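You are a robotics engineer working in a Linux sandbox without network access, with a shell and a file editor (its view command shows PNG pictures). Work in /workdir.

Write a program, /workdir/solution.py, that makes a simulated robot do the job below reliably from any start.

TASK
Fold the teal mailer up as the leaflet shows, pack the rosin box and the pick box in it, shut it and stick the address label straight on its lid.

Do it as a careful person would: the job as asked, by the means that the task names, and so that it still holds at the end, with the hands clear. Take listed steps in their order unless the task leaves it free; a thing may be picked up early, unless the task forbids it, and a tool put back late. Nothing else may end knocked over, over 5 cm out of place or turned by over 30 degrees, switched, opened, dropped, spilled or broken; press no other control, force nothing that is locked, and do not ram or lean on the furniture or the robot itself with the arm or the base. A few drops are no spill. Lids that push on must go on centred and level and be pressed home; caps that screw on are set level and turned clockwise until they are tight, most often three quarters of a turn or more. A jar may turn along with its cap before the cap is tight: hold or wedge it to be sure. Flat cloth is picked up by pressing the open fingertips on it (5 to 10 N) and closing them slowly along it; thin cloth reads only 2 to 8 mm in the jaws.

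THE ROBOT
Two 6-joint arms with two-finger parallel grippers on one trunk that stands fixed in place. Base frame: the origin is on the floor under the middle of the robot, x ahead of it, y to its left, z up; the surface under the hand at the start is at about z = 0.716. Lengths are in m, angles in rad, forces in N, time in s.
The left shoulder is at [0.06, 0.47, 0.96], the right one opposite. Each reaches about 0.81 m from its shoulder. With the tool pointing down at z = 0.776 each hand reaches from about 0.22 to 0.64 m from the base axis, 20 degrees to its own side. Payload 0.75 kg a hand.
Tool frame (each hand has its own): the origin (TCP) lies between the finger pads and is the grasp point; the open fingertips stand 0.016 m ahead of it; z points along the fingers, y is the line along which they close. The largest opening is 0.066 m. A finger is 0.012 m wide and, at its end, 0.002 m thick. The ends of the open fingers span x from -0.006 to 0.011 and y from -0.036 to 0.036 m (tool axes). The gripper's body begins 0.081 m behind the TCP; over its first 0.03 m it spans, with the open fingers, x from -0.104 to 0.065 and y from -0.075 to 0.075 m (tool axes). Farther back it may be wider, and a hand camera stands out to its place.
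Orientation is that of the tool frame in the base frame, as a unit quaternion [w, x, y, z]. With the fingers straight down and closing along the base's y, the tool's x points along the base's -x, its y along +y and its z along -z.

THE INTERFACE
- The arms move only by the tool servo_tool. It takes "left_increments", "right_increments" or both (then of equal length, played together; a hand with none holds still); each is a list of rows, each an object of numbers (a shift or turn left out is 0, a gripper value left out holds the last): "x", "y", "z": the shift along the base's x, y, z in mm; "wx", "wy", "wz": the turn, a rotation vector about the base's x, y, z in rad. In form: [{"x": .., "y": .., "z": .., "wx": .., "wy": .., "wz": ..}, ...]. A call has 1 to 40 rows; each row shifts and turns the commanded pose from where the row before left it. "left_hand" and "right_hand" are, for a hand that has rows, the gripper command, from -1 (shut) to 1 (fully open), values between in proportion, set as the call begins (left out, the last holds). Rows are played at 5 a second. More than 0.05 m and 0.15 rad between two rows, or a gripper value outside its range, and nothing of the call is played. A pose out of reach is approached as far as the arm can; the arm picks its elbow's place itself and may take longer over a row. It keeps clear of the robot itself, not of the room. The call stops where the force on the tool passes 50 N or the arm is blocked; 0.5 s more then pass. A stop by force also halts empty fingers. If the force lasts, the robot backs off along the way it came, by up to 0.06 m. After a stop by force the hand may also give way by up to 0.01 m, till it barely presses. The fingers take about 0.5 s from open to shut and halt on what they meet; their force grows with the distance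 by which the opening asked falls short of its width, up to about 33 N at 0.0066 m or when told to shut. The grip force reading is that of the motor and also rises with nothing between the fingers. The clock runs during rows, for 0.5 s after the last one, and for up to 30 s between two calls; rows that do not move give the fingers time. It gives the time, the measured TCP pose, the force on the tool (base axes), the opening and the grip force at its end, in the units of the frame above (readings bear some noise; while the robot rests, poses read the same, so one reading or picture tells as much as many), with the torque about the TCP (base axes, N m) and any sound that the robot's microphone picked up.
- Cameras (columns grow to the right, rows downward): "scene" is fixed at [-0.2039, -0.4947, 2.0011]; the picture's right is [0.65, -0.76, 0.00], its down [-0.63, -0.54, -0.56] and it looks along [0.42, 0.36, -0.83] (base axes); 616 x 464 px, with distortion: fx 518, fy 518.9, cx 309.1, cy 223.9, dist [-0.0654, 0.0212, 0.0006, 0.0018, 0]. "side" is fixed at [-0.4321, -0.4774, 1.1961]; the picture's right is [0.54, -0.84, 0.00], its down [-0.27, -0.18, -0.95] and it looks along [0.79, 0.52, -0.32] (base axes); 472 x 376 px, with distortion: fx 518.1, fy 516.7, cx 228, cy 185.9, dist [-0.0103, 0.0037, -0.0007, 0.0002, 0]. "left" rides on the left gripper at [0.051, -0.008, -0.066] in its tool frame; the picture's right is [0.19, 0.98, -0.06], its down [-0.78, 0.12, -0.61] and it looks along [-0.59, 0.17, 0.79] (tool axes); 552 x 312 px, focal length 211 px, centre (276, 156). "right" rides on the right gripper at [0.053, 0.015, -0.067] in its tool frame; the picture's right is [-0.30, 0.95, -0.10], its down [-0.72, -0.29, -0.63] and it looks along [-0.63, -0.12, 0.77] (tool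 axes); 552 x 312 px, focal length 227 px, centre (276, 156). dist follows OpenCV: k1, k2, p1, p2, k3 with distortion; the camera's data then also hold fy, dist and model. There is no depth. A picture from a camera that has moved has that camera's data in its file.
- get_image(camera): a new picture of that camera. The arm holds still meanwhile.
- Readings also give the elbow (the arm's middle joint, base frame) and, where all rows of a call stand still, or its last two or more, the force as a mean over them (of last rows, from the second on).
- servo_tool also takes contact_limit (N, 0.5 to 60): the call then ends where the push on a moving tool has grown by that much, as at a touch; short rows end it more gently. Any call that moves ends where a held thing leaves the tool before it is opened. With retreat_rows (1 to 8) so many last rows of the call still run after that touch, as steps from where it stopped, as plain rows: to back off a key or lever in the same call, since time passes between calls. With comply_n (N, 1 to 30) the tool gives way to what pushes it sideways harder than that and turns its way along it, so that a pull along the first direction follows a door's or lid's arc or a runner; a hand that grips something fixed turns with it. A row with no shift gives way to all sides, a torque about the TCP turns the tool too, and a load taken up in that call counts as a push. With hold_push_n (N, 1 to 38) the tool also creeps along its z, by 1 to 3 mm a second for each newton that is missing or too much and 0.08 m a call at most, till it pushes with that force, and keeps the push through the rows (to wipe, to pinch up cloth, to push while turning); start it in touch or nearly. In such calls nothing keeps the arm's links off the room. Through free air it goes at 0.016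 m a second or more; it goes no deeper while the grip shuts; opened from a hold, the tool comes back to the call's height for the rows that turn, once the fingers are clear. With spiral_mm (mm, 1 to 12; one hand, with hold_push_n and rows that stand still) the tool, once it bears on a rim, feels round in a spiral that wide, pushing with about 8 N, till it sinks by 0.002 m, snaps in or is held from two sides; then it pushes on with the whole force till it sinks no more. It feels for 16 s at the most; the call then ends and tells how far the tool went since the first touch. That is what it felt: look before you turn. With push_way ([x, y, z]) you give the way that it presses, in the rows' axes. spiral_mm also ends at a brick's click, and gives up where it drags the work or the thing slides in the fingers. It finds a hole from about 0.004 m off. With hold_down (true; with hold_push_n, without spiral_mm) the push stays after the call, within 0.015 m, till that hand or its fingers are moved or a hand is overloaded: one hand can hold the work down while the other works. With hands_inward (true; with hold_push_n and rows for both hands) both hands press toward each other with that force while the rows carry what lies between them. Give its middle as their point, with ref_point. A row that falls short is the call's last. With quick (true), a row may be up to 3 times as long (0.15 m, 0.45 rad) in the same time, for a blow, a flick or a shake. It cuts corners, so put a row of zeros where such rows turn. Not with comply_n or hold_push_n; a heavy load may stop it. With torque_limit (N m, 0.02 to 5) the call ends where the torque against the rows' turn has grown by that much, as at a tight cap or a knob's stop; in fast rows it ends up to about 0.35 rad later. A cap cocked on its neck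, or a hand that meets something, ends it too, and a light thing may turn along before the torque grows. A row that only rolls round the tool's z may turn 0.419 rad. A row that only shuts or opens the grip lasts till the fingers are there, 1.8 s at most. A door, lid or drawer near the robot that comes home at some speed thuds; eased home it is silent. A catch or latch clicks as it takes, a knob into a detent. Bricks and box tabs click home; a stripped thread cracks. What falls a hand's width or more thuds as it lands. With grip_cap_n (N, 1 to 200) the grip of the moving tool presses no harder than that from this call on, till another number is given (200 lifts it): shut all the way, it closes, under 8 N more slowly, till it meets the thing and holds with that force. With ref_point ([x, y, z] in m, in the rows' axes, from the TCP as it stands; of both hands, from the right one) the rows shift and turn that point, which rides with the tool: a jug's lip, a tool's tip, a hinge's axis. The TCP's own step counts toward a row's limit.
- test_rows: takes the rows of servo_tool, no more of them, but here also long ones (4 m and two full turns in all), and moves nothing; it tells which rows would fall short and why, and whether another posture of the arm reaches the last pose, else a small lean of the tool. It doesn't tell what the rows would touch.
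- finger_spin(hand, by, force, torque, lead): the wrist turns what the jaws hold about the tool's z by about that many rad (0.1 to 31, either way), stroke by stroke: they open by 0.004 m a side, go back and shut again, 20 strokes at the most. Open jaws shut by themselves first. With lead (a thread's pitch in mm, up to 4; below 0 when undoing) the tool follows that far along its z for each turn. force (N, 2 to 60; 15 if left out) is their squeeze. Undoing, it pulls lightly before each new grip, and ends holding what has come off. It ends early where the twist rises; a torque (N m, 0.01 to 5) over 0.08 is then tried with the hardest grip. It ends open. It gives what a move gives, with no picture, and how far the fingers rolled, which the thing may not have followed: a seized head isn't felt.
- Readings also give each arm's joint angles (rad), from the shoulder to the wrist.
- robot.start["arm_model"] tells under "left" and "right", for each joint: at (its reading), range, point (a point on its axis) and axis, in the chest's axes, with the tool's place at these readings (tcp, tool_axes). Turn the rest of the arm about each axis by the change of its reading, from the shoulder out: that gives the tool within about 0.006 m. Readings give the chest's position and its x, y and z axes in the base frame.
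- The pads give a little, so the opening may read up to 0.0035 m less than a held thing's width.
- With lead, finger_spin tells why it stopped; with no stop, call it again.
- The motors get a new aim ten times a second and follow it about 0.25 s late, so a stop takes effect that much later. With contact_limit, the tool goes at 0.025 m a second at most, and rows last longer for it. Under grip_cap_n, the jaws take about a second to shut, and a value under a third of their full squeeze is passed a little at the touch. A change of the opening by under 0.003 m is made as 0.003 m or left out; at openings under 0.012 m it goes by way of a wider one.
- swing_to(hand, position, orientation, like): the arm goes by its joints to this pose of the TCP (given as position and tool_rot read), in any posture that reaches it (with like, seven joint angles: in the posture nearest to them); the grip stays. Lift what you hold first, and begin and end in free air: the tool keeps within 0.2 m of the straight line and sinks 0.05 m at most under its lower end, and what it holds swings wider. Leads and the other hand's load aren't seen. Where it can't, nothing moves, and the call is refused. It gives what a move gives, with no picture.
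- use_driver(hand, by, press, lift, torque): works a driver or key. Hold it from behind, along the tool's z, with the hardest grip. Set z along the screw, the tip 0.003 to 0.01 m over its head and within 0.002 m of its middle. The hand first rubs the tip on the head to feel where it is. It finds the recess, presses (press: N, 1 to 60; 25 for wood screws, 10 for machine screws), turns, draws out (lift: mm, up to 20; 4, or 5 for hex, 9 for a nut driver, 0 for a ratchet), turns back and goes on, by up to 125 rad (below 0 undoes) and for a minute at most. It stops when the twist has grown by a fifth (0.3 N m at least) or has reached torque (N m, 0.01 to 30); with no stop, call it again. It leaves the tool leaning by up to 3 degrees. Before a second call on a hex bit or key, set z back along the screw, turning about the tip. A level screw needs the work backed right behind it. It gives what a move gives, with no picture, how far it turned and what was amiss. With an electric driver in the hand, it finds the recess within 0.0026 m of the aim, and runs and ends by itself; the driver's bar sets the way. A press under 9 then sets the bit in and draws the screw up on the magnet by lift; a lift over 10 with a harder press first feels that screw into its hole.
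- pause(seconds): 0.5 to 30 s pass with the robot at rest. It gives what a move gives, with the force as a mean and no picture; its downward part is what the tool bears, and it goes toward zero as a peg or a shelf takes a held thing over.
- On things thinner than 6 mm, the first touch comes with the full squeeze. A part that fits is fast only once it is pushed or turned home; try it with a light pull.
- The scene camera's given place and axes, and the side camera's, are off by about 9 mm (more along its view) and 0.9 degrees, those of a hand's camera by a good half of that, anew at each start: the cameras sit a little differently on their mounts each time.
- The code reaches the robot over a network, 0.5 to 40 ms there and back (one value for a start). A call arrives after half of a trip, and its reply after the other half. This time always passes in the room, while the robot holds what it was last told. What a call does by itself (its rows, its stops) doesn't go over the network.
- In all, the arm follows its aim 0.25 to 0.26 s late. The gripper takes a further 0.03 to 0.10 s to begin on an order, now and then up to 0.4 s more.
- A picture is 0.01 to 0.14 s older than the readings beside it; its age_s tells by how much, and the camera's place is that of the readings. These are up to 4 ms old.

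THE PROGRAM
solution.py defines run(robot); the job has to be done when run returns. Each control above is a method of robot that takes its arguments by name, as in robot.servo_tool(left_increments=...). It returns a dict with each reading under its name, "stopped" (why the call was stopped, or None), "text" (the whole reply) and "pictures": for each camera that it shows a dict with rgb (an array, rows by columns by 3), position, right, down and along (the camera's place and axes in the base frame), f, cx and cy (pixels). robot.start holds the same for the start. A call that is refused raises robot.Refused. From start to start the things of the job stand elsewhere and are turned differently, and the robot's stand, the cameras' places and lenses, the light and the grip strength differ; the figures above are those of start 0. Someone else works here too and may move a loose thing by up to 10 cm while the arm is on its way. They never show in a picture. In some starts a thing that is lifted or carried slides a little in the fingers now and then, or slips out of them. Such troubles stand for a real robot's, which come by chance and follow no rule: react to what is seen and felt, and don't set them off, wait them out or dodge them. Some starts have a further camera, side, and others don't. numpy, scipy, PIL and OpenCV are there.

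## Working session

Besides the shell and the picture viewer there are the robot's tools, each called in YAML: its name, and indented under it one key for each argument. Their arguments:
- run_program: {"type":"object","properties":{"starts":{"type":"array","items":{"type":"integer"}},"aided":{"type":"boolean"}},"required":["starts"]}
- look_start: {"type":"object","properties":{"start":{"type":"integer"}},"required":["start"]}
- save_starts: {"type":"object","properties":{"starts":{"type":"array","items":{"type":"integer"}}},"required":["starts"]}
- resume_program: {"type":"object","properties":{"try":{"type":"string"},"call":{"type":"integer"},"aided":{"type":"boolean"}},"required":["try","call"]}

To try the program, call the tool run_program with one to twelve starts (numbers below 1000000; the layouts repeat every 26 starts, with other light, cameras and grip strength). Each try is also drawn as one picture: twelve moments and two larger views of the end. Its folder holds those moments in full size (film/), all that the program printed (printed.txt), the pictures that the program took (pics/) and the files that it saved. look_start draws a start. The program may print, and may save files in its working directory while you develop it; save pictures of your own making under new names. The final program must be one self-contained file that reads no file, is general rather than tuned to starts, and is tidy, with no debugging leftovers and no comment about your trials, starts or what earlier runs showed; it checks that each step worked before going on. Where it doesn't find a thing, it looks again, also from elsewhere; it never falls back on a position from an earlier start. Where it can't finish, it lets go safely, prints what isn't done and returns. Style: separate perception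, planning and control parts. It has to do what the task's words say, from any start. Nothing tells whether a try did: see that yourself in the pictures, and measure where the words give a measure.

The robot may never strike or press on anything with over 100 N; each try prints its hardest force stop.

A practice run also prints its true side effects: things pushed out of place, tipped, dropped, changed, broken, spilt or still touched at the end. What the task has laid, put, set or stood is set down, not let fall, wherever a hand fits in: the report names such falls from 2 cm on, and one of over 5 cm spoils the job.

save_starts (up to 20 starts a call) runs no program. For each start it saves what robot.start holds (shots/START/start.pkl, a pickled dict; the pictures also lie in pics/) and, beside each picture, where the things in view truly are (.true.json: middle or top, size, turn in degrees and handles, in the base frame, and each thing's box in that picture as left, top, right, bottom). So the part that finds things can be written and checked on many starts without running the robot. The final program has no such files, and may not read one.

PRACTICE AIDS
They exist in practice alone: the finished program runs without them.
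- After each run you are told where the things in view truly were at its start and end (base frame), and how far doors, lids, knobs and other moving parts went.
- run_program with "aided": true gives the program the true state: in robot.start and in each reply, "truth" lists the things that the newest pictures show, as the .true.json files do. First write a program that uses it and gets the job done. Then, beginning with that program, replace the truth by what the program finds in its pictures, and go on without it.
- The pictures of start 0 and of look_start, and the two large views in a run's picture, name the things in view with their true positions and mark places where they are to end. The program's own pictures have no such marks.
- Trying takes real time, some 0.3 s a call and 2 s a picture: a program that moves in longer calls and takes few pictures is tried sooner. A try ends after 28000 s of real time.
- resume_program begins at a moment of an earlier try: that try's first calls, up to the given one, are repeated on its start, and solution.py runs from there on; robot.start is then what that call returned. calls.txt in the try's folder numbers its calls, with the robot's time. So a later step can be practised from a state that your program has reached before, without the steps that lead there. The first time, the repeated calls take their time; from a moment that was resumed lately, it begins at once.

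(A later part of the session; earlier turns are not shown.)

```bash
cd /workdir && wc -l src/* && cat src/a_geometry.py src/b_models.py
```

```text
   82 src/a_geometry.py
  164 src/b_models.py
  351 src/c_perception.py
  199 src/d_control.py
   45 src/e_planning.py
  331 src/f_job.py
 1172 total
"""Fold a roll-end mailer, pack two small boxes in it, shut it and label it.

Parts: geometry and models, perception, control, planning, and the job itself.
Lengths are in metres and angles in radians unless a name says otherwise.
"""
import re

import cv2
import numpy as np
from scipy.ndimage import gaussian_filter1d, map_coordinates

MM = 1e-3
DEG = np.pi / 180
HANDS = ("left", "right")
EX, EY, EZ = np.eye(3)


# ======================================================================================
# Geometry
# ======================================================================================

def unit(v):
    v = np.asarray(v, float)
    return v / (np.linalg.norm(v, axis=-1, keepdims=True) + 1e-12)


def cross(a, b):
    a, b = np.asarray(a, float), np.asarray(b, float)
    return a[..., [1, 2, 0]] * b[..., [2, 0, 1]] - a[..., [2, 0, 1]] * b[..., [1, 2, 0]]


def rotation(vector):
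    return cv2.Rodrigues(np.asarray(vector, float))[0]


def rotation_vector(matrix):
    skew = 0.5 * np.array([matrix[2, 1] - matrix[1, 2], matrix[0, 2] - matrix[2, 0],
                           matrix[1, 0] - matrix[0, 1]])
    if np.trace(matrix) > 3 - 1e-6:
        return skew
    return cv2.Rodrigues(np.ascontiguousarray(matrix))[0].ravel()


def wrap(angle, period=2 * np.pi):
    return (angle + period / 2) % period - period / 2


class Pose:
    """A rigid transform: position p and rotation matrix R."""

    def __init__(self, p=(0, 0, 0), R=None):
        self.p = np.array(p, float)
        self.R = np.eye(3) if R is None else R

    def __mul__(self, other):
        return Pose(self.p + self.R @ other.p, self.R @ other.R)

    def __call__(self, points):
        return np.asarray(points) @ self.R.T + self.p

    def inverse(self):
        return Pose(-self.R.T @ self.p, self.R.T)

    def shifted(self, shift):
        return Pose(self.p + shift, self.R)

    def nudged(self, twist):
        return Pose(self.p + twist[:3], rotation(twist[3:]) @ self.R)

    def twist_to(self, other):
        return np.r_[other.p - self.p, rotation_vector(other.R @ self.R.T)]

    @property
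    def yaw(self):
        return np.arctan2(self.R[1, 0], self.R[0, 0])

    @staticmethod
    def about(point, axis, angle):
        R = rotation(np.asarray(axis, float) * angle)
        return Pose(point - R @ point, R)


# ======================================================================================
# Models: the arm, the fingers and the mailer's die cut
# ======================================================================================

TIP = Pose([2.8 * MM, 0, 16 * MM])      # middle of the fingertips in the tool frame
FULL_OPENING = 66 * MM


def read_tool(reading, hand):
    w, *v = reading[hand + "_tool_rot"]
    return Pose(reading[hand + "_position"], rotation(2 * np.arctan2(np.linalg.norm(v), w) * unit(v)))


class Kinematics:
    """One arm's nominal kinematics, from the model that the robot gives."""

    def __init__(self, start, hand):
        model = start["arm_model"][hand]
        chest = Pose(start["chest position"], np.array(start["chest axes"]).T)
        self.hand = hand
        self.used = [i for i, axis in enumerate(model["axis"]) if any(axis)]
        self.rest = np.array(model["at"])[self.used]
        self.limits = np.array(model["range"])[self.used]
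        self.points = chest(np.array(model["point"])[self.used])
        self.axes = unit(np.array(model["axis"])[self.used] @ chest.R.T)
        u, _, vt = np.linalg.svd(np.array(model["tool_axes"]).T)
        self.tool = chest * Pose(model["tcp"], u @ vt)

    def chain(self, q):
        """The tool's pose, and a point on and the direction of each joint's axis."""
        R, shift = np.eye(3), np.zeros(3)
        points, axes = np.empty((6, 3)), np.empty((6, 3))
        for i in range(6):
            points[i], axes[i] = R @ self.points[i] + shift, R @ self.axes[i]
            R = R @ rotation(self.axes[i] * (q[i] - self.rest[i]))
            shift = points[i] - R @ self.points[i]
        return Pose(shift, R) * self.tool, points, axes

    def forward(self, q):
        return self.chain(q)[0]

    def jacobian(self, q, at=None):
        tool, points, axes = self.chain(q)
        return np.vstack([cross(axes, (tool.p if at is None else at) - points).T, axes.T])

    def inverse(self, pose, seed):
        """Joint angles near the seed that give the pose, or None."""
        q = np.array(seed, float)
        for _ in range(40):
            tool, points, axes = self.chain(q)
            error = tool.twist_to(pose)
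            if np.abs(error).max() < 2e-5:
                return q
            J = np.vstack([cross(axes, tool.p - points).T, axes.T])
            step = np.linalg.solve(J.T @ J + 1e-6 * np.eye(6), J.T @ error)
            q += step * min(1, 0.4 / np.abs(step).max())
            q[2] = max(q[2], 0.23)
        return None

    def posture(self, pose, seed):
        """Joint angles for a pose that may be far from the seed, with the wrist bent its usual way."""
        start = self.forward(seed)
        q = self.inverse(start.nudged(start.twist_to(pose) / 2), seed)
        q = self.inverse(pose, seed if q is None else q)
        if q is None:
            return None
        return wrap(q if q[4] > 0 else q * [1, 1, 1, 1, -1, 1] + [0, 0, 0, np.pi, 0, np.pi])

    def slack(self, q):
        """How far the joints are from the nearest limit."""
        return min(np.min(q - self.limits[:, 0]), np.min(self.limits[:, 1] - q))

    def read(self, reading):
        """Joint angles, sharpened by the more finely given tool position."""
        q = np.array(reading[self.hand + "_joint angles"])[self.used]
        J = self.jacobian(q)[:3]
        error = reading[self.hand + "_position"] - self.forward(q).p
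        return q + J.T @ np.linalg.solve(J @ J.T + 0.01 * np.eye(3), error)

    def gravity(self, q):
        """Rough torque of the arm's own weight on each joint."""
        tool, points, axes = self.chain(q)
        forearm = points[4] - points[2]
        lumps = ((0.80, points[1] + 0.7 * (points[2] - points[1]), 2),
                 (0.32, points[2] + 0.35 * forearm, 3), (0.41, points[2] + 0.83 * forearm, 4),
                 (0.12, tool([0, 0, -0.155]), 5), (0.60, tool([-0.02, 0, -0.095]), 6))
        torque = np.zeros(6)
        for mass, at, joints in lumps:
            lever = at - points[:joints]
            torque[:joints] += 9.81 * mass * (lever[:, 0] * axes[:joints, 1] - lever[:, 1] * axes[:joints, 0])
        return torque


def finger_outline(opening):
    """Points, tangents and outward directions of the fingers' edges, in the tool frame."""
    rows = []
    for side in (1, -1):
        y = opening / 2 - 0.18 * MM
        for back in np.arange(3, 36, 2) * MM:
            z = 16 * MM - back
            rows.append(([-2.17 * MM - 0.343 * back, side * (y + 0.089 * back), z],
                         [-0.343, side * 0.089, -1], [-1, 0, 0]))
            rows.append(([7.8 * MM + 0.202 * back, side * (y + 0.88 * MM + 0.429 * back), z],
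                         [0.202, side * 0.429, -1], [1, side, 0.3]))
        rows += [([x, side * y, 16 * MM], [1, 0, 0], [0, 0, 1]) for x in np.linspace(0, 5.8, 6) * MM]
    return tuple(np.array(column, float) for column in zip(*rows))


# The mailer's frame: origin in the middle of its floor, in the card's middle plane;
# x to its right, y toward the lid, z up. The die cut is given in millimetres.
CARD = 3 * MM


class Panel:
    def __init__(self, parent, pivot, axis, outline):
        outline = np.array(outline, float)
        if cv2.contourArea(outline.astype(np.float32), oriented=True) < 0:
            outline = outline[::-1]
        self.parent = parent
        self.pivot = np.r_[pivot, 0] * MM
        self.axis = np.asarray(axis, float)
        self.outline = np.c_[outline, np.zeros(len(outline))] * MM


def die_cut():
    def both_sides(half):
        return half + [(-x, y) for x, y in half[::-1]]

    panels = {
        "floor": Panel(None, (0, 0), EX, both_sides([(93.2, -54), (93.2, 54)])),
        "front": Panel("floor", (0, -54), -EX, both_sides([(90, -116.3), (90, -54)])),
        "back": Panel("floor", (0, 54), EX, both_sides([(90, 54), (90, 117)])),
        "lid": Panel("back", (0, 117), EX, both_sides([(82, 117), (82, 221.7)])),
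        "tuck": Panel("lid", (0, 221.7), EX,
                      both_sides([(77.6, 221.7), (77, 256), (74.5, 266), (68, 274), (58, 277.3)])),
    }
    ear = [(90, 57), (134, 57), (138, 61), (138, 98.5), (113.5, 113), (90, 114.5)]
    for side, sign in (("left", -1), ("right", 1)):
        for name, parent, outline in (
                ("front ear", "front", [(x, -y) for x, y in ear]),
                ("back ear", "back", ear),
                ("outer", "floor", [(93.2, -55.3), (156.2, -55.3), (156.2, 55.3), (93.2, 55.3)]),
                ("top", side + " outer", [(156.2, -51.5), (163.2, -51.2), (163.2, 51.2), (156.2, 51.5)]),
                ("inner", side + " top", [(163.2, -51.2), (222, -48.3), (222, 48.3), (163.2, 51.2)]),
                ("wing", "lid", [(82, 119), (93, 121), (105, 128), (115, 137), (134.3, 163),
                                 (134.3, 196), (82, 213)])):
            panels[f"{side} {name}"] = Panel(parent, (sign * outline[0][0], 0), -sign * EY,
                                             [(sign * x, y) for x, y in outline])
    return panels


PANELS = die_cut()
CREASES = [name for name in PANELS if name != "floor"]


def panel_poses(floor, angles):
    """Where each panel's flat coordinates go for these crease angles."""
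    poses = {"floor": floor}
    for name in CREASES:
        panel = PANELS[name]
        poses[name] = poses[panel.parent] * Pose.about(panel.pivot, panel.axis, angles.get(name, 0.0))
    return poses
```

```bash
cd /workdir && cat src/c_perception.py
```

```text
# ======================================================================================
# Perception
# ======================================================================================

class View:
    """One picture with its lens."""

    def __init__(self, camera, data):
        self.camera = camera
        self.rgb = cv2.GaussianBlur(np.asarray(data["rgb"], np.float32), (0, 0), 0.7)
        self.focal = np.array([data["f"], data.get("fy", data["f"])], float)
        self.centre = np.array([data["cx"], data["cy"]], float)
        if "dist" in data:
            lens = np.array([[self.focal[0], 0, self.centre[0]], [0, self.focal[1], self.centre[1]], [0, 0, 1]])
            self.rgb = cv2.undistort(self.rgb, lens, np.asarray(data["dist"], float))
        u, _, vt = np.linalg.svd(np.c_[data["right"], data["down"], data["along"]])
        self.stated = Pose(data["position"], u @ vt)
        self.pose = self.stated
        self.size = np.array(self.rgb.shape[1::-1])

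    def project(self, points):
        local = (points - self.pose.p) @ self.pose.R
        return self.centre + self.focal * local[..., :2] / np.maximum(local[..., 2:], 1e-3)

    def rays(self, pixels):
        flat = (np.asarray(pixels, float) - self.centre) / self.focal
        return np.concatenate([flat, np.ones_like(flat[..., :1])], axis=-1) @ self.pose.R.T

    def on_level(self, pixels, height):
        rays = self.rays(pixels)
        return self.pose.p + rays * (height - self.pose.p[2]) / np.minimum(rays[..., 2:], -1e-3)

    def shows(self, points, margin=4):
        pixels = self.project(points)
        ahead = (points - self.pose.p) @ self.pose.R[:, 2] > 0.02
        return ahead & np.all((pixels > margin) & (pixels < self.size - 1 - margin), axis=-1)

    def across(self, points, tangents, outwards):
        """Pixels of edge points, the edges' outward normals there, and pixels per metre along these."""
        pixels = self.project(points)
        along = unit(self.project(points + 1e-4 * tangents) - pixels)
        normals = np.c_[along[:, 1], -along[:, 0]]
        normals *= np.where(np.sum((self.project(points + 1e-4 * outwards) - pixels) * normals, 1) < 0, -1, 1)[:, None]
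        slopes = np.stack([np.sum((self.project(points + 1e-5 * e) - pixels) * normals, 1) / 1e-5
                           for e in (EX, EY, EZ)], axis=1)
        return pixels, normals, slopes

    @staticmethod
    def sample(image, pixels):
        return map_coordinates(image, [pixels[..., 1], pixels[..., 0]], order=1, mode="nearest")

    @property
    def brightness(self):
        return self.rgb.max(axis=2)

    @property
    def teal_excess(self):
        return np.minimum(self.rgb[..., 1], self.rgb[..., 2]) - self.rgb[..., 0]

    @property
    def tealness(self):
        return self.teal_excess / (self.teal_excess + 2 * self.rgb[..., 0] + 30)


def find_steps(view, pixels, normals, reach, signal, inside, outside):
    """Along each normal, the offset at which the signal drops from an inside to an outside pixel."""
    offsets = np.arange(-np.ceil(reach.max()) - 3, np.ceil(reach.max()) + 3.1, 0.5)
    lines = pixels[:, None] + offsets[None, :, None] * normals[:, None]
    drop = -gaussian_filter1d(view.sample(signal, lines), 1.5, axis=1, order=1)
    fits = np.roll(view.sample(inside.astype(np.float32), lines) > 0.5, 6, axis=1)
    fits &= np.roll(view.sample(outside.astype(np.float32), lines) > 0.5, -6, axis=1)
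    fits &= (np.abs(offsets) <= reach[:, None]) & np.all((lines > 2) & (lines < view.size - 3), axis=2)
    fits &= (drop >= np.roll(drop, 1, axis=1)) & (drop >= np.roll(drop, -1, axis=1)) & (drop > 0.5)
    best = (drop * fits * np.exp(-(offsets / reach[:, None]) ** 2)).argmax(axis=1).clip(1, len(offsets) - 2)
    rows = np.arange(len(pixels))
    before, peak, after = drop[rows, best - 1], drop[rows, best], drop[rows, best + 1]
    refined = offsets[best] + 0.25 * np.clip((before - after) / (before - 2 * peak + after - 1e-9), -2, 2)
    return refined, fits[rows, best]


def cut_edges(spacing=4 * MM):
    """Samples of the blank's cut edges: panel index, point, tangent and outward direction."""
    rows = []
    for index, panel in enumerate(PANELS.values()):
        for a, b in zip(panel.outline, np.roll(panel.outline, -1, axis=0)):
            length, tangent = np.linalg.norm(b - a), unit(b - a)
            outward = cross(tangent, EZ)
            for along in np.arange(2.5 * MM, length - 2 * MM, spacing):
                beyond = (a + along * tangent + 1 * MM * outward)[:2] / MM
                if all(cv2.pointPolygonTest((other.outline[:, :2] / MM).astype(np.float32), tuple(beyond), False) < 0
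                       for other in PANELS.values()):
                    rows.append((index, a + along * tangent, tangent, outward))
    return tuple(np.array(column) for column in zip(*rows))


CUT_EDGES = cut_edges()


def card_hits(poses, origin, targets):
    """For rays from origin through the targets: how far (target = 1) each meets card, else infinity."""
    nearest = np.full(len(targets), np.inf)
    for name, panel in PANELS.items():
        to_flat = poses[name].inverse()
        start = to_flat(origin)
        rays = to_flat(targets) - start
        reach = -start[2] / np.where(np.abs(rays[:, 2]) < 1e-9, 1e-9, rays[:, 2])
        hits = start[:2] + reach[:, None] * rays[:, :2]
        corners = panel.outline[:, :2]
        sides = np.roll(corners, -1, axis=0) - corners
        relative = hits[:, None] - corners
        inside = np.all(sides[:, 0] * relative[..., 1] - sides[:, 1] * relative[..., 0] >= 0, axis=1)
        nearest = np.where(inside & (reach > 0), np.minimum(nearest, reach), nearest)
    return nearest


class World:
    """A Kalman filter over the arms' and cameras' errors and the mailer's pose and creases.

    Its frame is near the base frame, with the table level.
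    """

    DRIFT = np.array([2, 2, 3, 4, 4, 4]) * 1e-3

    def __init__(self, start):
        self.arms = {hand: Kinematics(start, hand) for hand in HANDS}
        self.joints = {hand: self.arms[hand].read(start) for hand in HANDS}
        self.travel = {hand: np.zeros(6) for hand in HANDS}
        self.opening = {hand: start[hand + "_width"] for hand in HANDS}
        self.mounts = {hand: self.arms[hand].forward(self.joints[hand]).inverse()
                       * View(hand, start["pictures"][hand]).stated for hand in HANDS}
        spreads = {"mailer": [0.1, 0.1, 8 * MM, 1e-4, 1e-4, 1.0], "creases": [1e-3] * len(CREASES)}
        for camera in ("scene", "side"):
            spreads[camera] = [7 * MM] * 3 + [0.01] * 3
        for hand in HANDS:
            spreads[hand, "offset"] = [0.015, 0.02, 0.02, 0.03, 0.03, 0.03]
            spreads[hand, "drift"] = self.DRIFT
            spreads[hand, "backlash"] = [0.002] * 6
            spreads[hand, "flex"] = [1e-6, 1e-3, 3e-3, 0.015, 0.015, 0.03]
            spreads[hand, "base"] = [4 * MM] * 3 + [0.008] * 3
            spreads[hand, "mount"] = [4.5 * MM] * 3 + [0.006] * 3
        ends = np.cumsum([len(spread) for spread in spreads.values()])
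        self.at = {key: np.arange(end - len(spreads[key]), end) for key, end in zip(spreads, ends)}
        self.at.update({name: self.at["creases"][[i]] for i, name in enumerate(CREASES)})
        self.state = np.zeros(ends[-1])
        self.cov = np.diag(np.concatenate(list(spreads.values())) ** 2)
        self.state[self.at["mailer"][2]] = 0.72
        for hand in HANDS:
            self.state[self.at[hand, "backlash"]] = 0.0015

    def __getitem__(self, key):
        return self.state[self.at[key]]

    # ---- what the state says -----------------------------------------------------------

    @property
    def mailer(self):
        x = self["mailer"]
        return Pose(x[:3], rotation([x[3], x[4], 0]) @ rotation(EZ * x[5]))

    @property
    def table(self):
        return self["mailer"][2] - CARD / 2

    @property
    def creases(self):
        return dict(zip(CREASES, self["creases"]))

    def base(self, hand):
        error = self[hand, "base"]
        return Pose.about(self.arms[hand].points[0], error[3:], 1).shifted(error[:3])

    def joint_error(self, hand, q, travel):
        """True less read joint angles; travel is -1..1 by the way that each joint last went."""
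        return (self[hand, "offset"] + self[hand, "drift"] - self[hand, "backlash"] * travel
                + self[hand, "flex"] * self.arms[hand].gravity(q))

    def true_joints(self, hand):
        return self.joints[hand] + self.joint_error(hand, self.joints[hand], self.travel[hand])

    def tool(self, hand):
        return self.base(hand) * self.arms[hand].forward(self.true_joints(hand))

    def tip(self, hand):
        return self.tool(hand) * TIP

    def mount(self, hand):
        return self.mounts[hand].nudged(self[hand, "mount"])

    def place(self, view):
        """Give the view its best pose; returns how that pose moves with the state."""
        camera = view.camera
        motion = np.zeros((6, len(self.state)))
        if camera not in HANDS:
            view.pose = view.stated.nudged(self[camera])
            motion[:, self.at[camera]] = np.eye(6)
            return motion
        arm, tool = self.arms[camera], self.tool(camera)
        view.pose = tool * self.mount(camera)
        J = arm.jacobian(self.true_joints(camera), view.pose.p)
        by_base = np.eye(6)
        by_base[:3, 3:] = cross(np.eye(3), view.pose.p - arm.points[0]).T
        for part, block in (("offset", J), ("drift", J), ("backlash", -J * self.travel[camera]),
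                            ("flex", J * arm.gravity(self.joints[camera])), ("base", by_base),
                            ("mount", np.kron(np.eye(2), tool.R))):
            motion[:, self.at[camera, part]] = block
        return motion

    # ---- what changes it ---------------------------------------------------------------

    def follow(self, reading):
        """Take in the readings after a move."""
        for hand in HANDS:
            q = self.arms[hand].read(reading)
            moved = q - self.joints[hand]
            self.joints[hand] = q
            self.opening[hand] = reading[hand + "_width"]
            self.travel[hand] = np.clip(self.travel[hand] + moved / 0.005, -1, 1)
            kept = np.exp(-np.linalg.norm(moved) / 1.0)
            index = self.at[hand, "drift"]
            self.state[index] *= kept
            self.cov[index] *= kept
            self.cov[:, index] *= kept
            self.cov[index, index] += (1 - kept ** 2) * self.DRIFT ** 2

    def assume(self, index, values, spreads):
        self.state[index] = values
        self.cov[index] = 0
        self.cov[:, index] = 0
        self.cov[index, index] = np.square(spreads)

    def assume_mailer(self, pose, shift, turn):
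        self.assume(self.at["mailer"][[0, 1, 5]], [pose.p[0], pose.p[1], pose.yaw], [shift, shift, turn])

    def loosen_mailer(self, shift, turn):
        index = self.at["mailer"][[0, 1, 5]]
        self.cov[index, index] += np.square([shift, shift, turn])

    def assume_creases(self, degrees, spread_degrees):
        for name, angle in degrees.items():
            self.assume(self.at[name], angle * DEG, spread_degrees * DEG)

    def _fit(self, measure, rounds=(1, 0.7, 0.5, 0.3, 0.15, 0.07, 0, 0)):
        """Iterated robust update. measure(reach_of) gives residuals in pixels, their slopes by the
        state and the number of edge points looked for. Returns how many fit, and their share."""
        prior, information = self.state.copy(), np.linalg.inv(self.cov)
        for share in rounds:
            def reach_of(slopes):
                spread = np.sqrt(np.sum((slopes @ self.cov) * slopes, axis=1))
                return np.maximum(share * np.minimum(2.5 * spread, 45), 3.0)

            residuals, slopes, sought = measure(reach_of)
            if len(residuals) < 10:
                self.state = prior
                return 0, 0.0
            scale, step = reach_of(slopes) / 4, np.zeros_like(prior)
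            for widen in (4, 2, 1, 1):
                weights = 1 / (1 + ((residuals - slopes @ step) / (widen * scale)) ** 2) / (1 + scale) ** 2
                total = information + (slopes.T * weights) @ slopes
                step = np.linalg.solve(total, (slopes.T * weights) @ residuals + information @ (prior - self.state))
            self.state = self.state + step
        self.cov = np.linalg.inv(total)
        self.cov = (self.cov + self.cov.T) / 2
        good = int(np.sum(np.abs(residuals - slopes @ step) < 1.2))
        return good, good / sought

    def _update(self, measure, least_share):
        before = self.state.copy(), self.cov.copy()
        good, share = self._fit(measure)
        if share < least_share:
            self.state, self.cov = before
        return good, share

    def see_fingers(self, view):
        """Fit a hand camera's seat to the outline of that hand's open fingers."""
        hand = view.camera
        points, tangents, outwards = finger_outline(self.opening[hand])
        brightness = view.brightness

        def measure(reach_of):
            view.pose = self.mount(hand)
            pixels, normals, by_point = view.across(points, tangents, outwards)
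            slopes = np.zeros((len(points), len(self.state)))
            slopes[:, self.at[hand, "mount"]] = -np.c_[by_point, cross(points - view.pose.p, by_point)]
            offsets, found = find_steps(view, pixels, normals, reach_of(slopes), -brightness,
                                        brightness < 75, brightness > 80)
            return offsets[found], slopes[found], len(points)

        return self._update(measure, 0.6)

    def see_mailer(self, view, least_share=0.4):
        """Fit everything to the mailer's outline against what lies behind it."""
        owners, flat_points, flat_tangents, flat_outwards = CUT_EDGES
        signal, tealness = view.teal_excess, view.tealness
        inside, outside = tealness > 0.1, (tealness < 0) & (view.brightness > 70)

        def measure(reach_of):
            camera_motion = self.place(view)
            poses = panel_poses(self.mailer, self.creases)
            turns = np.array([poses[name].R for name in PANELS])[owners]
            points = np.einsum("nij,nj->ni", turns, flat_points) + np.array([poses[name].p for name in PANELS])[owners]
            tangents, outwards = (np.einsum("nij,nj->ni", turns, v) for v in (flat_tangents, flat_outwards))
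            sight = unit(view.pose.p - points)
            facing = np.sum(sight * turns[:, :, 2], axis=1)
            points = points + turns[:, :, 2] * (np.sign(facing) * CARD / 2)[:, None]
            pixels, normals, by_point = view.across(points, tangents, outwards)
            clear = np.isinf(card_hits(poses, view.pose.p, view.pose.p + view.rays(pixels + 5 * normals)))
            keep = view.shows(points) & clear & (np.abs(facing) > 0.15)
            keep &= view.sample(view.brightness, pixels) > 50
            if not keep.any():
                return [], [], 1
            points, by_point = points[keep], by_point[keep]
            slopes = -np.c_[by_point, cross(points - view.pose.p, by_point)] @ camera_motion
            slopes[:, self.at["mailer"]] = np.c_[by_point, cross(points - self.mailer.p, by_point)]
            for index, name in enumerate(PANELS):
                mine = owners[keep] == index
                while name != "floor" and mine.any():
                    panel = PANELS[name]
                    swing = cross(poses[name].R @ panel.axis, points[mine] - poses[name](panel.pivot))
                    slopes[mine, self.at[name][0]] = np.sum(swing * by_point[mine], axis=1)
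                    name = panel.parent
            offsets, found = find_steps(view, pixels[keep], normals[keep], reach_of(slopes), signal, inside, outside)
            view.matches = pixels[keep], normals[keep], offsets, found, owners[keep]
            return offsets[found], slopes[found], len(points)

        result = self._update(measure, least_share)
        self.place(view)
        return result


def locate_blank(world, views, cell=4 * MM):
    """Rough pose of the flat blank: its shape matched to the teal seen on the table. Also a score."""
    xs, ys = np.arange(-0.1, 0.9, cell), np.arange(-0.64, 0.64, cell)
    grid = np.stack([*np.meshgrid(xs, ys), np.full((len(ys), len(xs)), world.table + CARD)], axis=-1)
    evidence = np.zeros(grid.shape[:2], np.float32)
    for view in views:
        world.place(view)
        votes = (view.tealness > 0.12).astype(np.float32) - ((view.tealness < -0.03) & (view.brightness > 80))
        evidence += view.sample(votes, view.project(grid)) * view.shows(grid)
    half = int(0.29 / cell)
    best = (-np.inf, None)
    for yaw in np.arange(-180, 180, 3) * DEG:
        shape = np.zeros((2 * half + 1,) * 2, np.float32)
        for panel in PANELS.values():
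            corners = (panel.outline @ rotation(EZ * yaw).T)[:, :2] / cell + half
            cv2.fillConvexPoly(shape, np.round(corners * 16).astype(np.int32), 1.0, shift=4)
        _, score, _, (column, row) = cv2.minMaxLoc(cv2.matchTemplate(evidence, shape, cv2.TM_CCORR))
        if score / shape.sum() > best[0]:
            best = score / shape.sum(), Pose([xs[column + half], ys[row + half], 0], rotation(EZ * yaw))
    return best
```

```bash
cd /workdir && cat src/d_control.py src/e_planning.py
```

```text
# ======================================================================================
# Control
# ======================================================================================

class Trouble(Exception):
    """A step cannot be done or did not work."""


def row(twist):
    return dict(zip(("x", "y", "z", "wx", "wy", "wz"), np.r_[twist[:3] / MM, twist[3:]].tolist()))


class Servo:
    """Learns how far one soft arm rests from its command, so that commands can lead by that much.

    Its unknowns: the error of the command as booked here (6), and each joint's friction (6) and sag (6).
    """

    STIFFNESS = np.array([100, 265, 227, 78, 37, 10.0])

    def __init__(self, arm, q):
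        self.arm = arm
        self.state = np.r_[np.zeros(6), 3, 19, 10, 5, 5, 6, 0, 3.7, 1.5, 16, 3, 0] * 1e-3
        self.cov = np.diag(np.square(np.r_[np.zeros(6), 2, 6, 4, 2, 2, 2, 0.1, 0.7, 1.5, 8, 8, 20] * 1e-3))
        self.way = np.zeros(6)
        self.rebook(q)

    def rebook(self, q):
        """Guess the robot's own command anew, after it has set it by itself."""
        self.command = self.arm.forward(q + self.lead(q, 0))
        self.state[:6] = 0
        self.cov[:6] = 0
        self.cov[:, :6] = 0
        self.cov[:6, :6] = np.diag([0.012] * 3 + [0.04] * 3) ** 2

    @staticmethod
    def loaded(weight):
        """The friction of the two big joints grows with the weight that they bear."""
        return np.r_[1, 0.4 + 0.6 * abs(weight[1]) / 7, 0.6 + 0.4 * abs(weight[2]) / 3, 1, 1, 1]

    def lead(self, q, way):
        weight = self.arm.gravity(q)
        return self.state[6:12] * self.loaded(weight) * way - self.state[12:] * weight

    def learn(self, q, settled):
        """Update from where the arm came to rest in free air; settled marks joints that kept one way."""
        aim = self.arm.inverse(self.command, q)
        if aim is None:
            return
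        weight = self.arm.gravity(q)
        to_joints = np.linalg.pinv(self.arm.jacobian(aim), 1e-3)
        slopes = np.c_[-to_joints[:, :3], -to_joints[:, 3:] @ self.command.R,
                       np.diag(self.way * self.loaded(weight)), -np.diag(weight)]
        noise = np.where(settled, [0.002, 0.003, 0.004, 0.005, 0.005, 0.005], self.state[6:12] + 0.005)
        surprise = aim - q - slopes @ self.state
        self.cov += np.diag(np.square(np.r_[[0.1] * 3, [0.2] * 3, [0.15] * 6, 0, 0.03, 0.08, 0.5, 0.5, 1] * 1e-3))
        expected = slopes @ self.cov @ slopes.T
        noise = noise ** 2 * np.maximum(1, surprise ** 2 / (np.diag(expected) + noise ** 2) / 3)
        gain = self.cov @ slopes.T @ np.linalg.inv(expected + np.diag(noise))
        self.state += gain @ surprise
        self.cov -= gain @ slopes @ self.cov
        self.command = self.command.nudged(np.r_[self.state[:3], self.command.R @ self.state[3:6]])
        self.state[:6] = 0


class Arms:
    """Moves the fingertips along paths given in the world's frame."""

    def __init__(self, robot, world):
        self.robot, self.world = robot, world
        self.reading = robot.start
        self.servos = {hand: Servo(world.arms[hand], world.joints[hand]) for hand in HANDS}
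        self.push = {hand: np.zeros(6) for hand in HANDS}
        self.heard = ""

    def look(self, camera):
        view = View(camera, self.robot.get_image(camera=camera)["pictures"][camera])
        self.world.place(view)
        return view

    def _call(self, **arguments):
        self.reading = self.robot.servo_tool(**arguments)
        self.world.follow(self.reading)
        self.heard += self.reading["text"]
        return not self.reading["stopped"] and "out of reach" not in self.reading["text"]

    def _take_over(self, moving):
        """After a stop both commands are the measured poses: book that, and restore an idle hand's."""
        for hand, servo in self.servos.items():
            wanted = servo.command
            if hand in moving or self.reading["stopped"]:
                servo.rebook(self.world.joints[hand])
            if hand not in moving:
                idle, owed = hand, servo.command.twist_to(wanted)
        if len(moving) == 1 and self.reading["stopped"]:
            self.servos[idle].command = self.servos[idle].command.nudged(owed)
            self._call(**{idle + "_increments": [row(owed / 3)] * 3})

    def joint_path(self, hand, tips, seed=None):
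        """True joint angles for each fingertip pose, or None if one is out of reach."""
        arm, to_base, from_tip = self.world.arms[hand], self.world.base(hand).inverse(), TIP.inverse()
        path = [self.world.true_joints(hand) if seed is None else seed]
        for tip in tips:
            path.append(arm.inverse(to_base * tip * from_tip, path[-1]))
            if path[-1] is None:
                return None
        return np.array(path) if arm.slack(np.array(path[1:])) > -0.02 else None

    def swing(self, hand, goal):
        """Poses along the straight line to the goal, turned as the joints would turn them."""
        arm, base, start = self.world.arms[hand], self.world.base(hand), self.world.tip(hand)
        first = self.world.true_joints(hand)
        last = arm.posture(base.inverse() * goal * TIP.inverse(), first)
        if last is None:
            raise Trouble(f"the {hand} hand cannot reach where it has to go")
        return [Pose(start.p + share * (goal.p - start.p), base.R @ arm.forward(first + share * (last - first)).R)
                for share in (0.25, 0.5, 0.75, 1)]

    def _rows(self, hand, tips, pushes):
        """Rows that lead the soft joints so that the fingertips follow the poses and give the pushes."""
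        world, servo, arm = self.world, self.servos[hand], self.world.arms[hand]
        path = self.joint_path(hand, tips)
        if path is None:
            raise Trouble(f"the {hand} hand cannot reach where it has to go")
        rows, travel = [], world.travel[hand]
        for before, true, push in zip(path, path[1:], pushes):
            to_joints = (arm.jacobian(true, (arm.forward(true) * TIP).p) / servo.STIFFNESS).T
            load, more_load = to_joints @ push, to_joints @ (push - self.push[hand])
            servo.way = np.clip(servo.way + (true - before + more_load) / 0.0015, -1, 1)
            travel = np.clip(travel + (true - before) / 0.0015, -1, 1)
            q = true - world.joint_error(hand, true, travel)
            command = arm.forward(np.clip(q + servo.lead(q, servo.way) + load, *(arm.limits + [0.01, -0.01]).T))
            step = servo.command.twist_to(command)
            step /= max(1, np.linalg.norm(step[:3]) / 0.049, np.linalg.norm(step[3:]) / 0.148)
            servo.command, self.push[hand] = servo.command.nudged(step), push
            rows.append(row(step))
        last = np.diff(path[-6:], axis=0)
        return rows, np.all(last * servo.way > -1e-4, axis=0) & (np.abs(last.sum(axis=0)) > 0.006)

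    def move(self, paths, speed=0.12, push=None, grip=None, free=False, carrying=False, **options):
        """Take each hand through its list of fingertip poses, the lists in step with each other.

        push: the force and torque that a hand is to exert (one for the path, or one for each pose);
        grip: its opening; free: nothing is touched, so the servo may learn from the move;
        carrying: it matters if something slips from the fingers.
        """
        paths = {hand: [path] if isinstance(path, Pose) else list(path) for hand, path in paths.items()}
        count = max(map(len, paths.values()))
        corners, forces = {}, {}
        for hand, path in paths.items():
            corners[hand] = [self.world.tip(hand)] + path + path[-1:] * (count - len(path))
            wanted = np.broadcast_to((push or {}).get(hand, np.zeros(6)), (count, 6))
            forces[hand] = np.vstack([self.push[hand], wanted])
        tips, pushes = {hand: [] for hand in paths}, {hand: [] for hand in paths}
        for i in range(count):
            twists = {hand: corners[hand][i].twist_to(corners[hand][i + 1]) for hand in paths}
            steps = int(max(max(np.linalg.norm(t[:3]) / (0.2 * speed), np.linalg.norm(t[3:]) / 0.11)
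                            for t in twists.values())) + 1
            shares = list(np.arange(1, steps + 1) / steps)
            if i == count - 1:
                shares[-1:] = [1 - 0.4 / steps, 1 - 0.1 / steps, 1]
            for hand in paths:
                tips[hand] += [corners[hand][i].nudged(twists[hand] * s) for s in shares]
                pushes[hand] += [forces[hand][i] * (1 - s) + forces[hand][i + 1] * s for s in shares]
        options.update({hand + "_hand": float(np.clip(2 * width / FULL_OPENING - 1, -1, 1))
                        for hand, width in (grip or {}).items()})
        done, total = 0, len(next(iter(tips.values())))
        if any(self.joint_path(hand, tips[hand]) is None for hand in paths):
            raise Trouble("a hand cannot reach where it has to go")
        while done < total:
            plans = {hand: self._rows(hand, tips[hand][done:done + 40], pushes[hand][done:done + 40]) for hand in paths}
            if self._call(**{hand + "_increments": rows for hand, (rows, _) in plans.items()}, **options):
                done += 40
                continue
            slipped = re.search(r"stopped in row (\d+).*held thing left", self.reading["text"])
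            self._take_over(paths)
            if carrying or not slipped:
                raise Trouble("a move was cut short")
            done, free = done + int(slipped[1]), False
        if free:
            for hand, (_, settled) in plans.items():
                self.servos[hand].learn(self.world.joints[hand], settled)

    def reach(self, paths, within=1.5 * MM, **options):
        """A move through free air, corrected until the fingertips are where they should be."""
        self.move(paths, free=True, **options)
        goals = {hand: path[-1] for hand, path in paths.items()}
        for _ in range(3):
            off = {hand: [goal] for hand, goal in goals.items()
                   if np.linalg.norm(goal.p - self.world.tip(hand).p) > within}
            if off:
                self.move(off, speed=0.06, free=True)

    def grip(self, hand, width, **options):
        self._call(**{hand + "_increments": [{"x": 0.0}] * 3,
                      hand + "_hand": float(np.clip(2 * width / FULL_OPENING - 1, -1, 1))}, **options)
        return self.world.opening[hand]


# ======================================================================================
# Planning
# ======================================================================================

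SIDE = {"left": -1, "right": 1}
OTHER = {"left": "right", "right": "left"}


class Place:
    """A fingertip pose in the mailer's frame, written for the right hand (mm, degrees).

    The left hand takes the mirror image. Upright, the fingers close along y, with the camera
    outward; twist turns the camera toward the front; then the hand leans outward by out and
    toward the front by fore, and swings round toward the front by swing. The point lies aside of the fingers' middle along their closing
    line: +33 is the far finger's tip when fully open. There the hand presses down, inward and
    toward the front with so many newtons.
    """

    def __init__(self, x, y, z, out=0.0, fore=0.0, twist=0.0, aside=0.0, swing=0.0, press=0.0, inward=0.0, forward=0.0):
        self.values = dict(x=x, y=y, z=z, out=out, fore=fore, twist=twist, aside=aside, swing=swing,
                           press=press, inward=inward, forward=forward)

    def but(self, **changes):
        return Place(**{**self.values, **changes})

    def moved(self, **changes):
        return self.but(**{key: self.values[key] + change for key, change in changes.items()})

    def pose(self, hand):
        x, y, z, out, fore, twist, aside, swing, *_ = self.values.values()
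        turn = rotation(-EZ * swing * DEG) @ rotation(EX * fore * DEG) @ rotation(EY * out * DEG) @ rotation(-EZ * twist * DEG)
        mirror = np.array([SIDE[hand], 1, 1])
        camera, fingers = mirror * turn[:, 0], -mirror * turn[:, 2]
        return Pose(mirror * ([x, y, z] - aside * turn[:, 1]) * MM, np.c_[camera, cross(fingers, camera), fingers])

    def wrench(self, hand):
        """Force, and torque about the middle of the fingertips."""
        force = -np.array([SIDE[hand] * self.values["inward"], self.values["forward"], self.values["press"]])
        return np.array([force, cross(self.but(aside=0).pose(hand).p - self.pose(hand).p, force)])


def polar(radius, degrees):
    return radius * np.array([np.cos(degrees * DEG), np.sin(degrees * DEG)])
```

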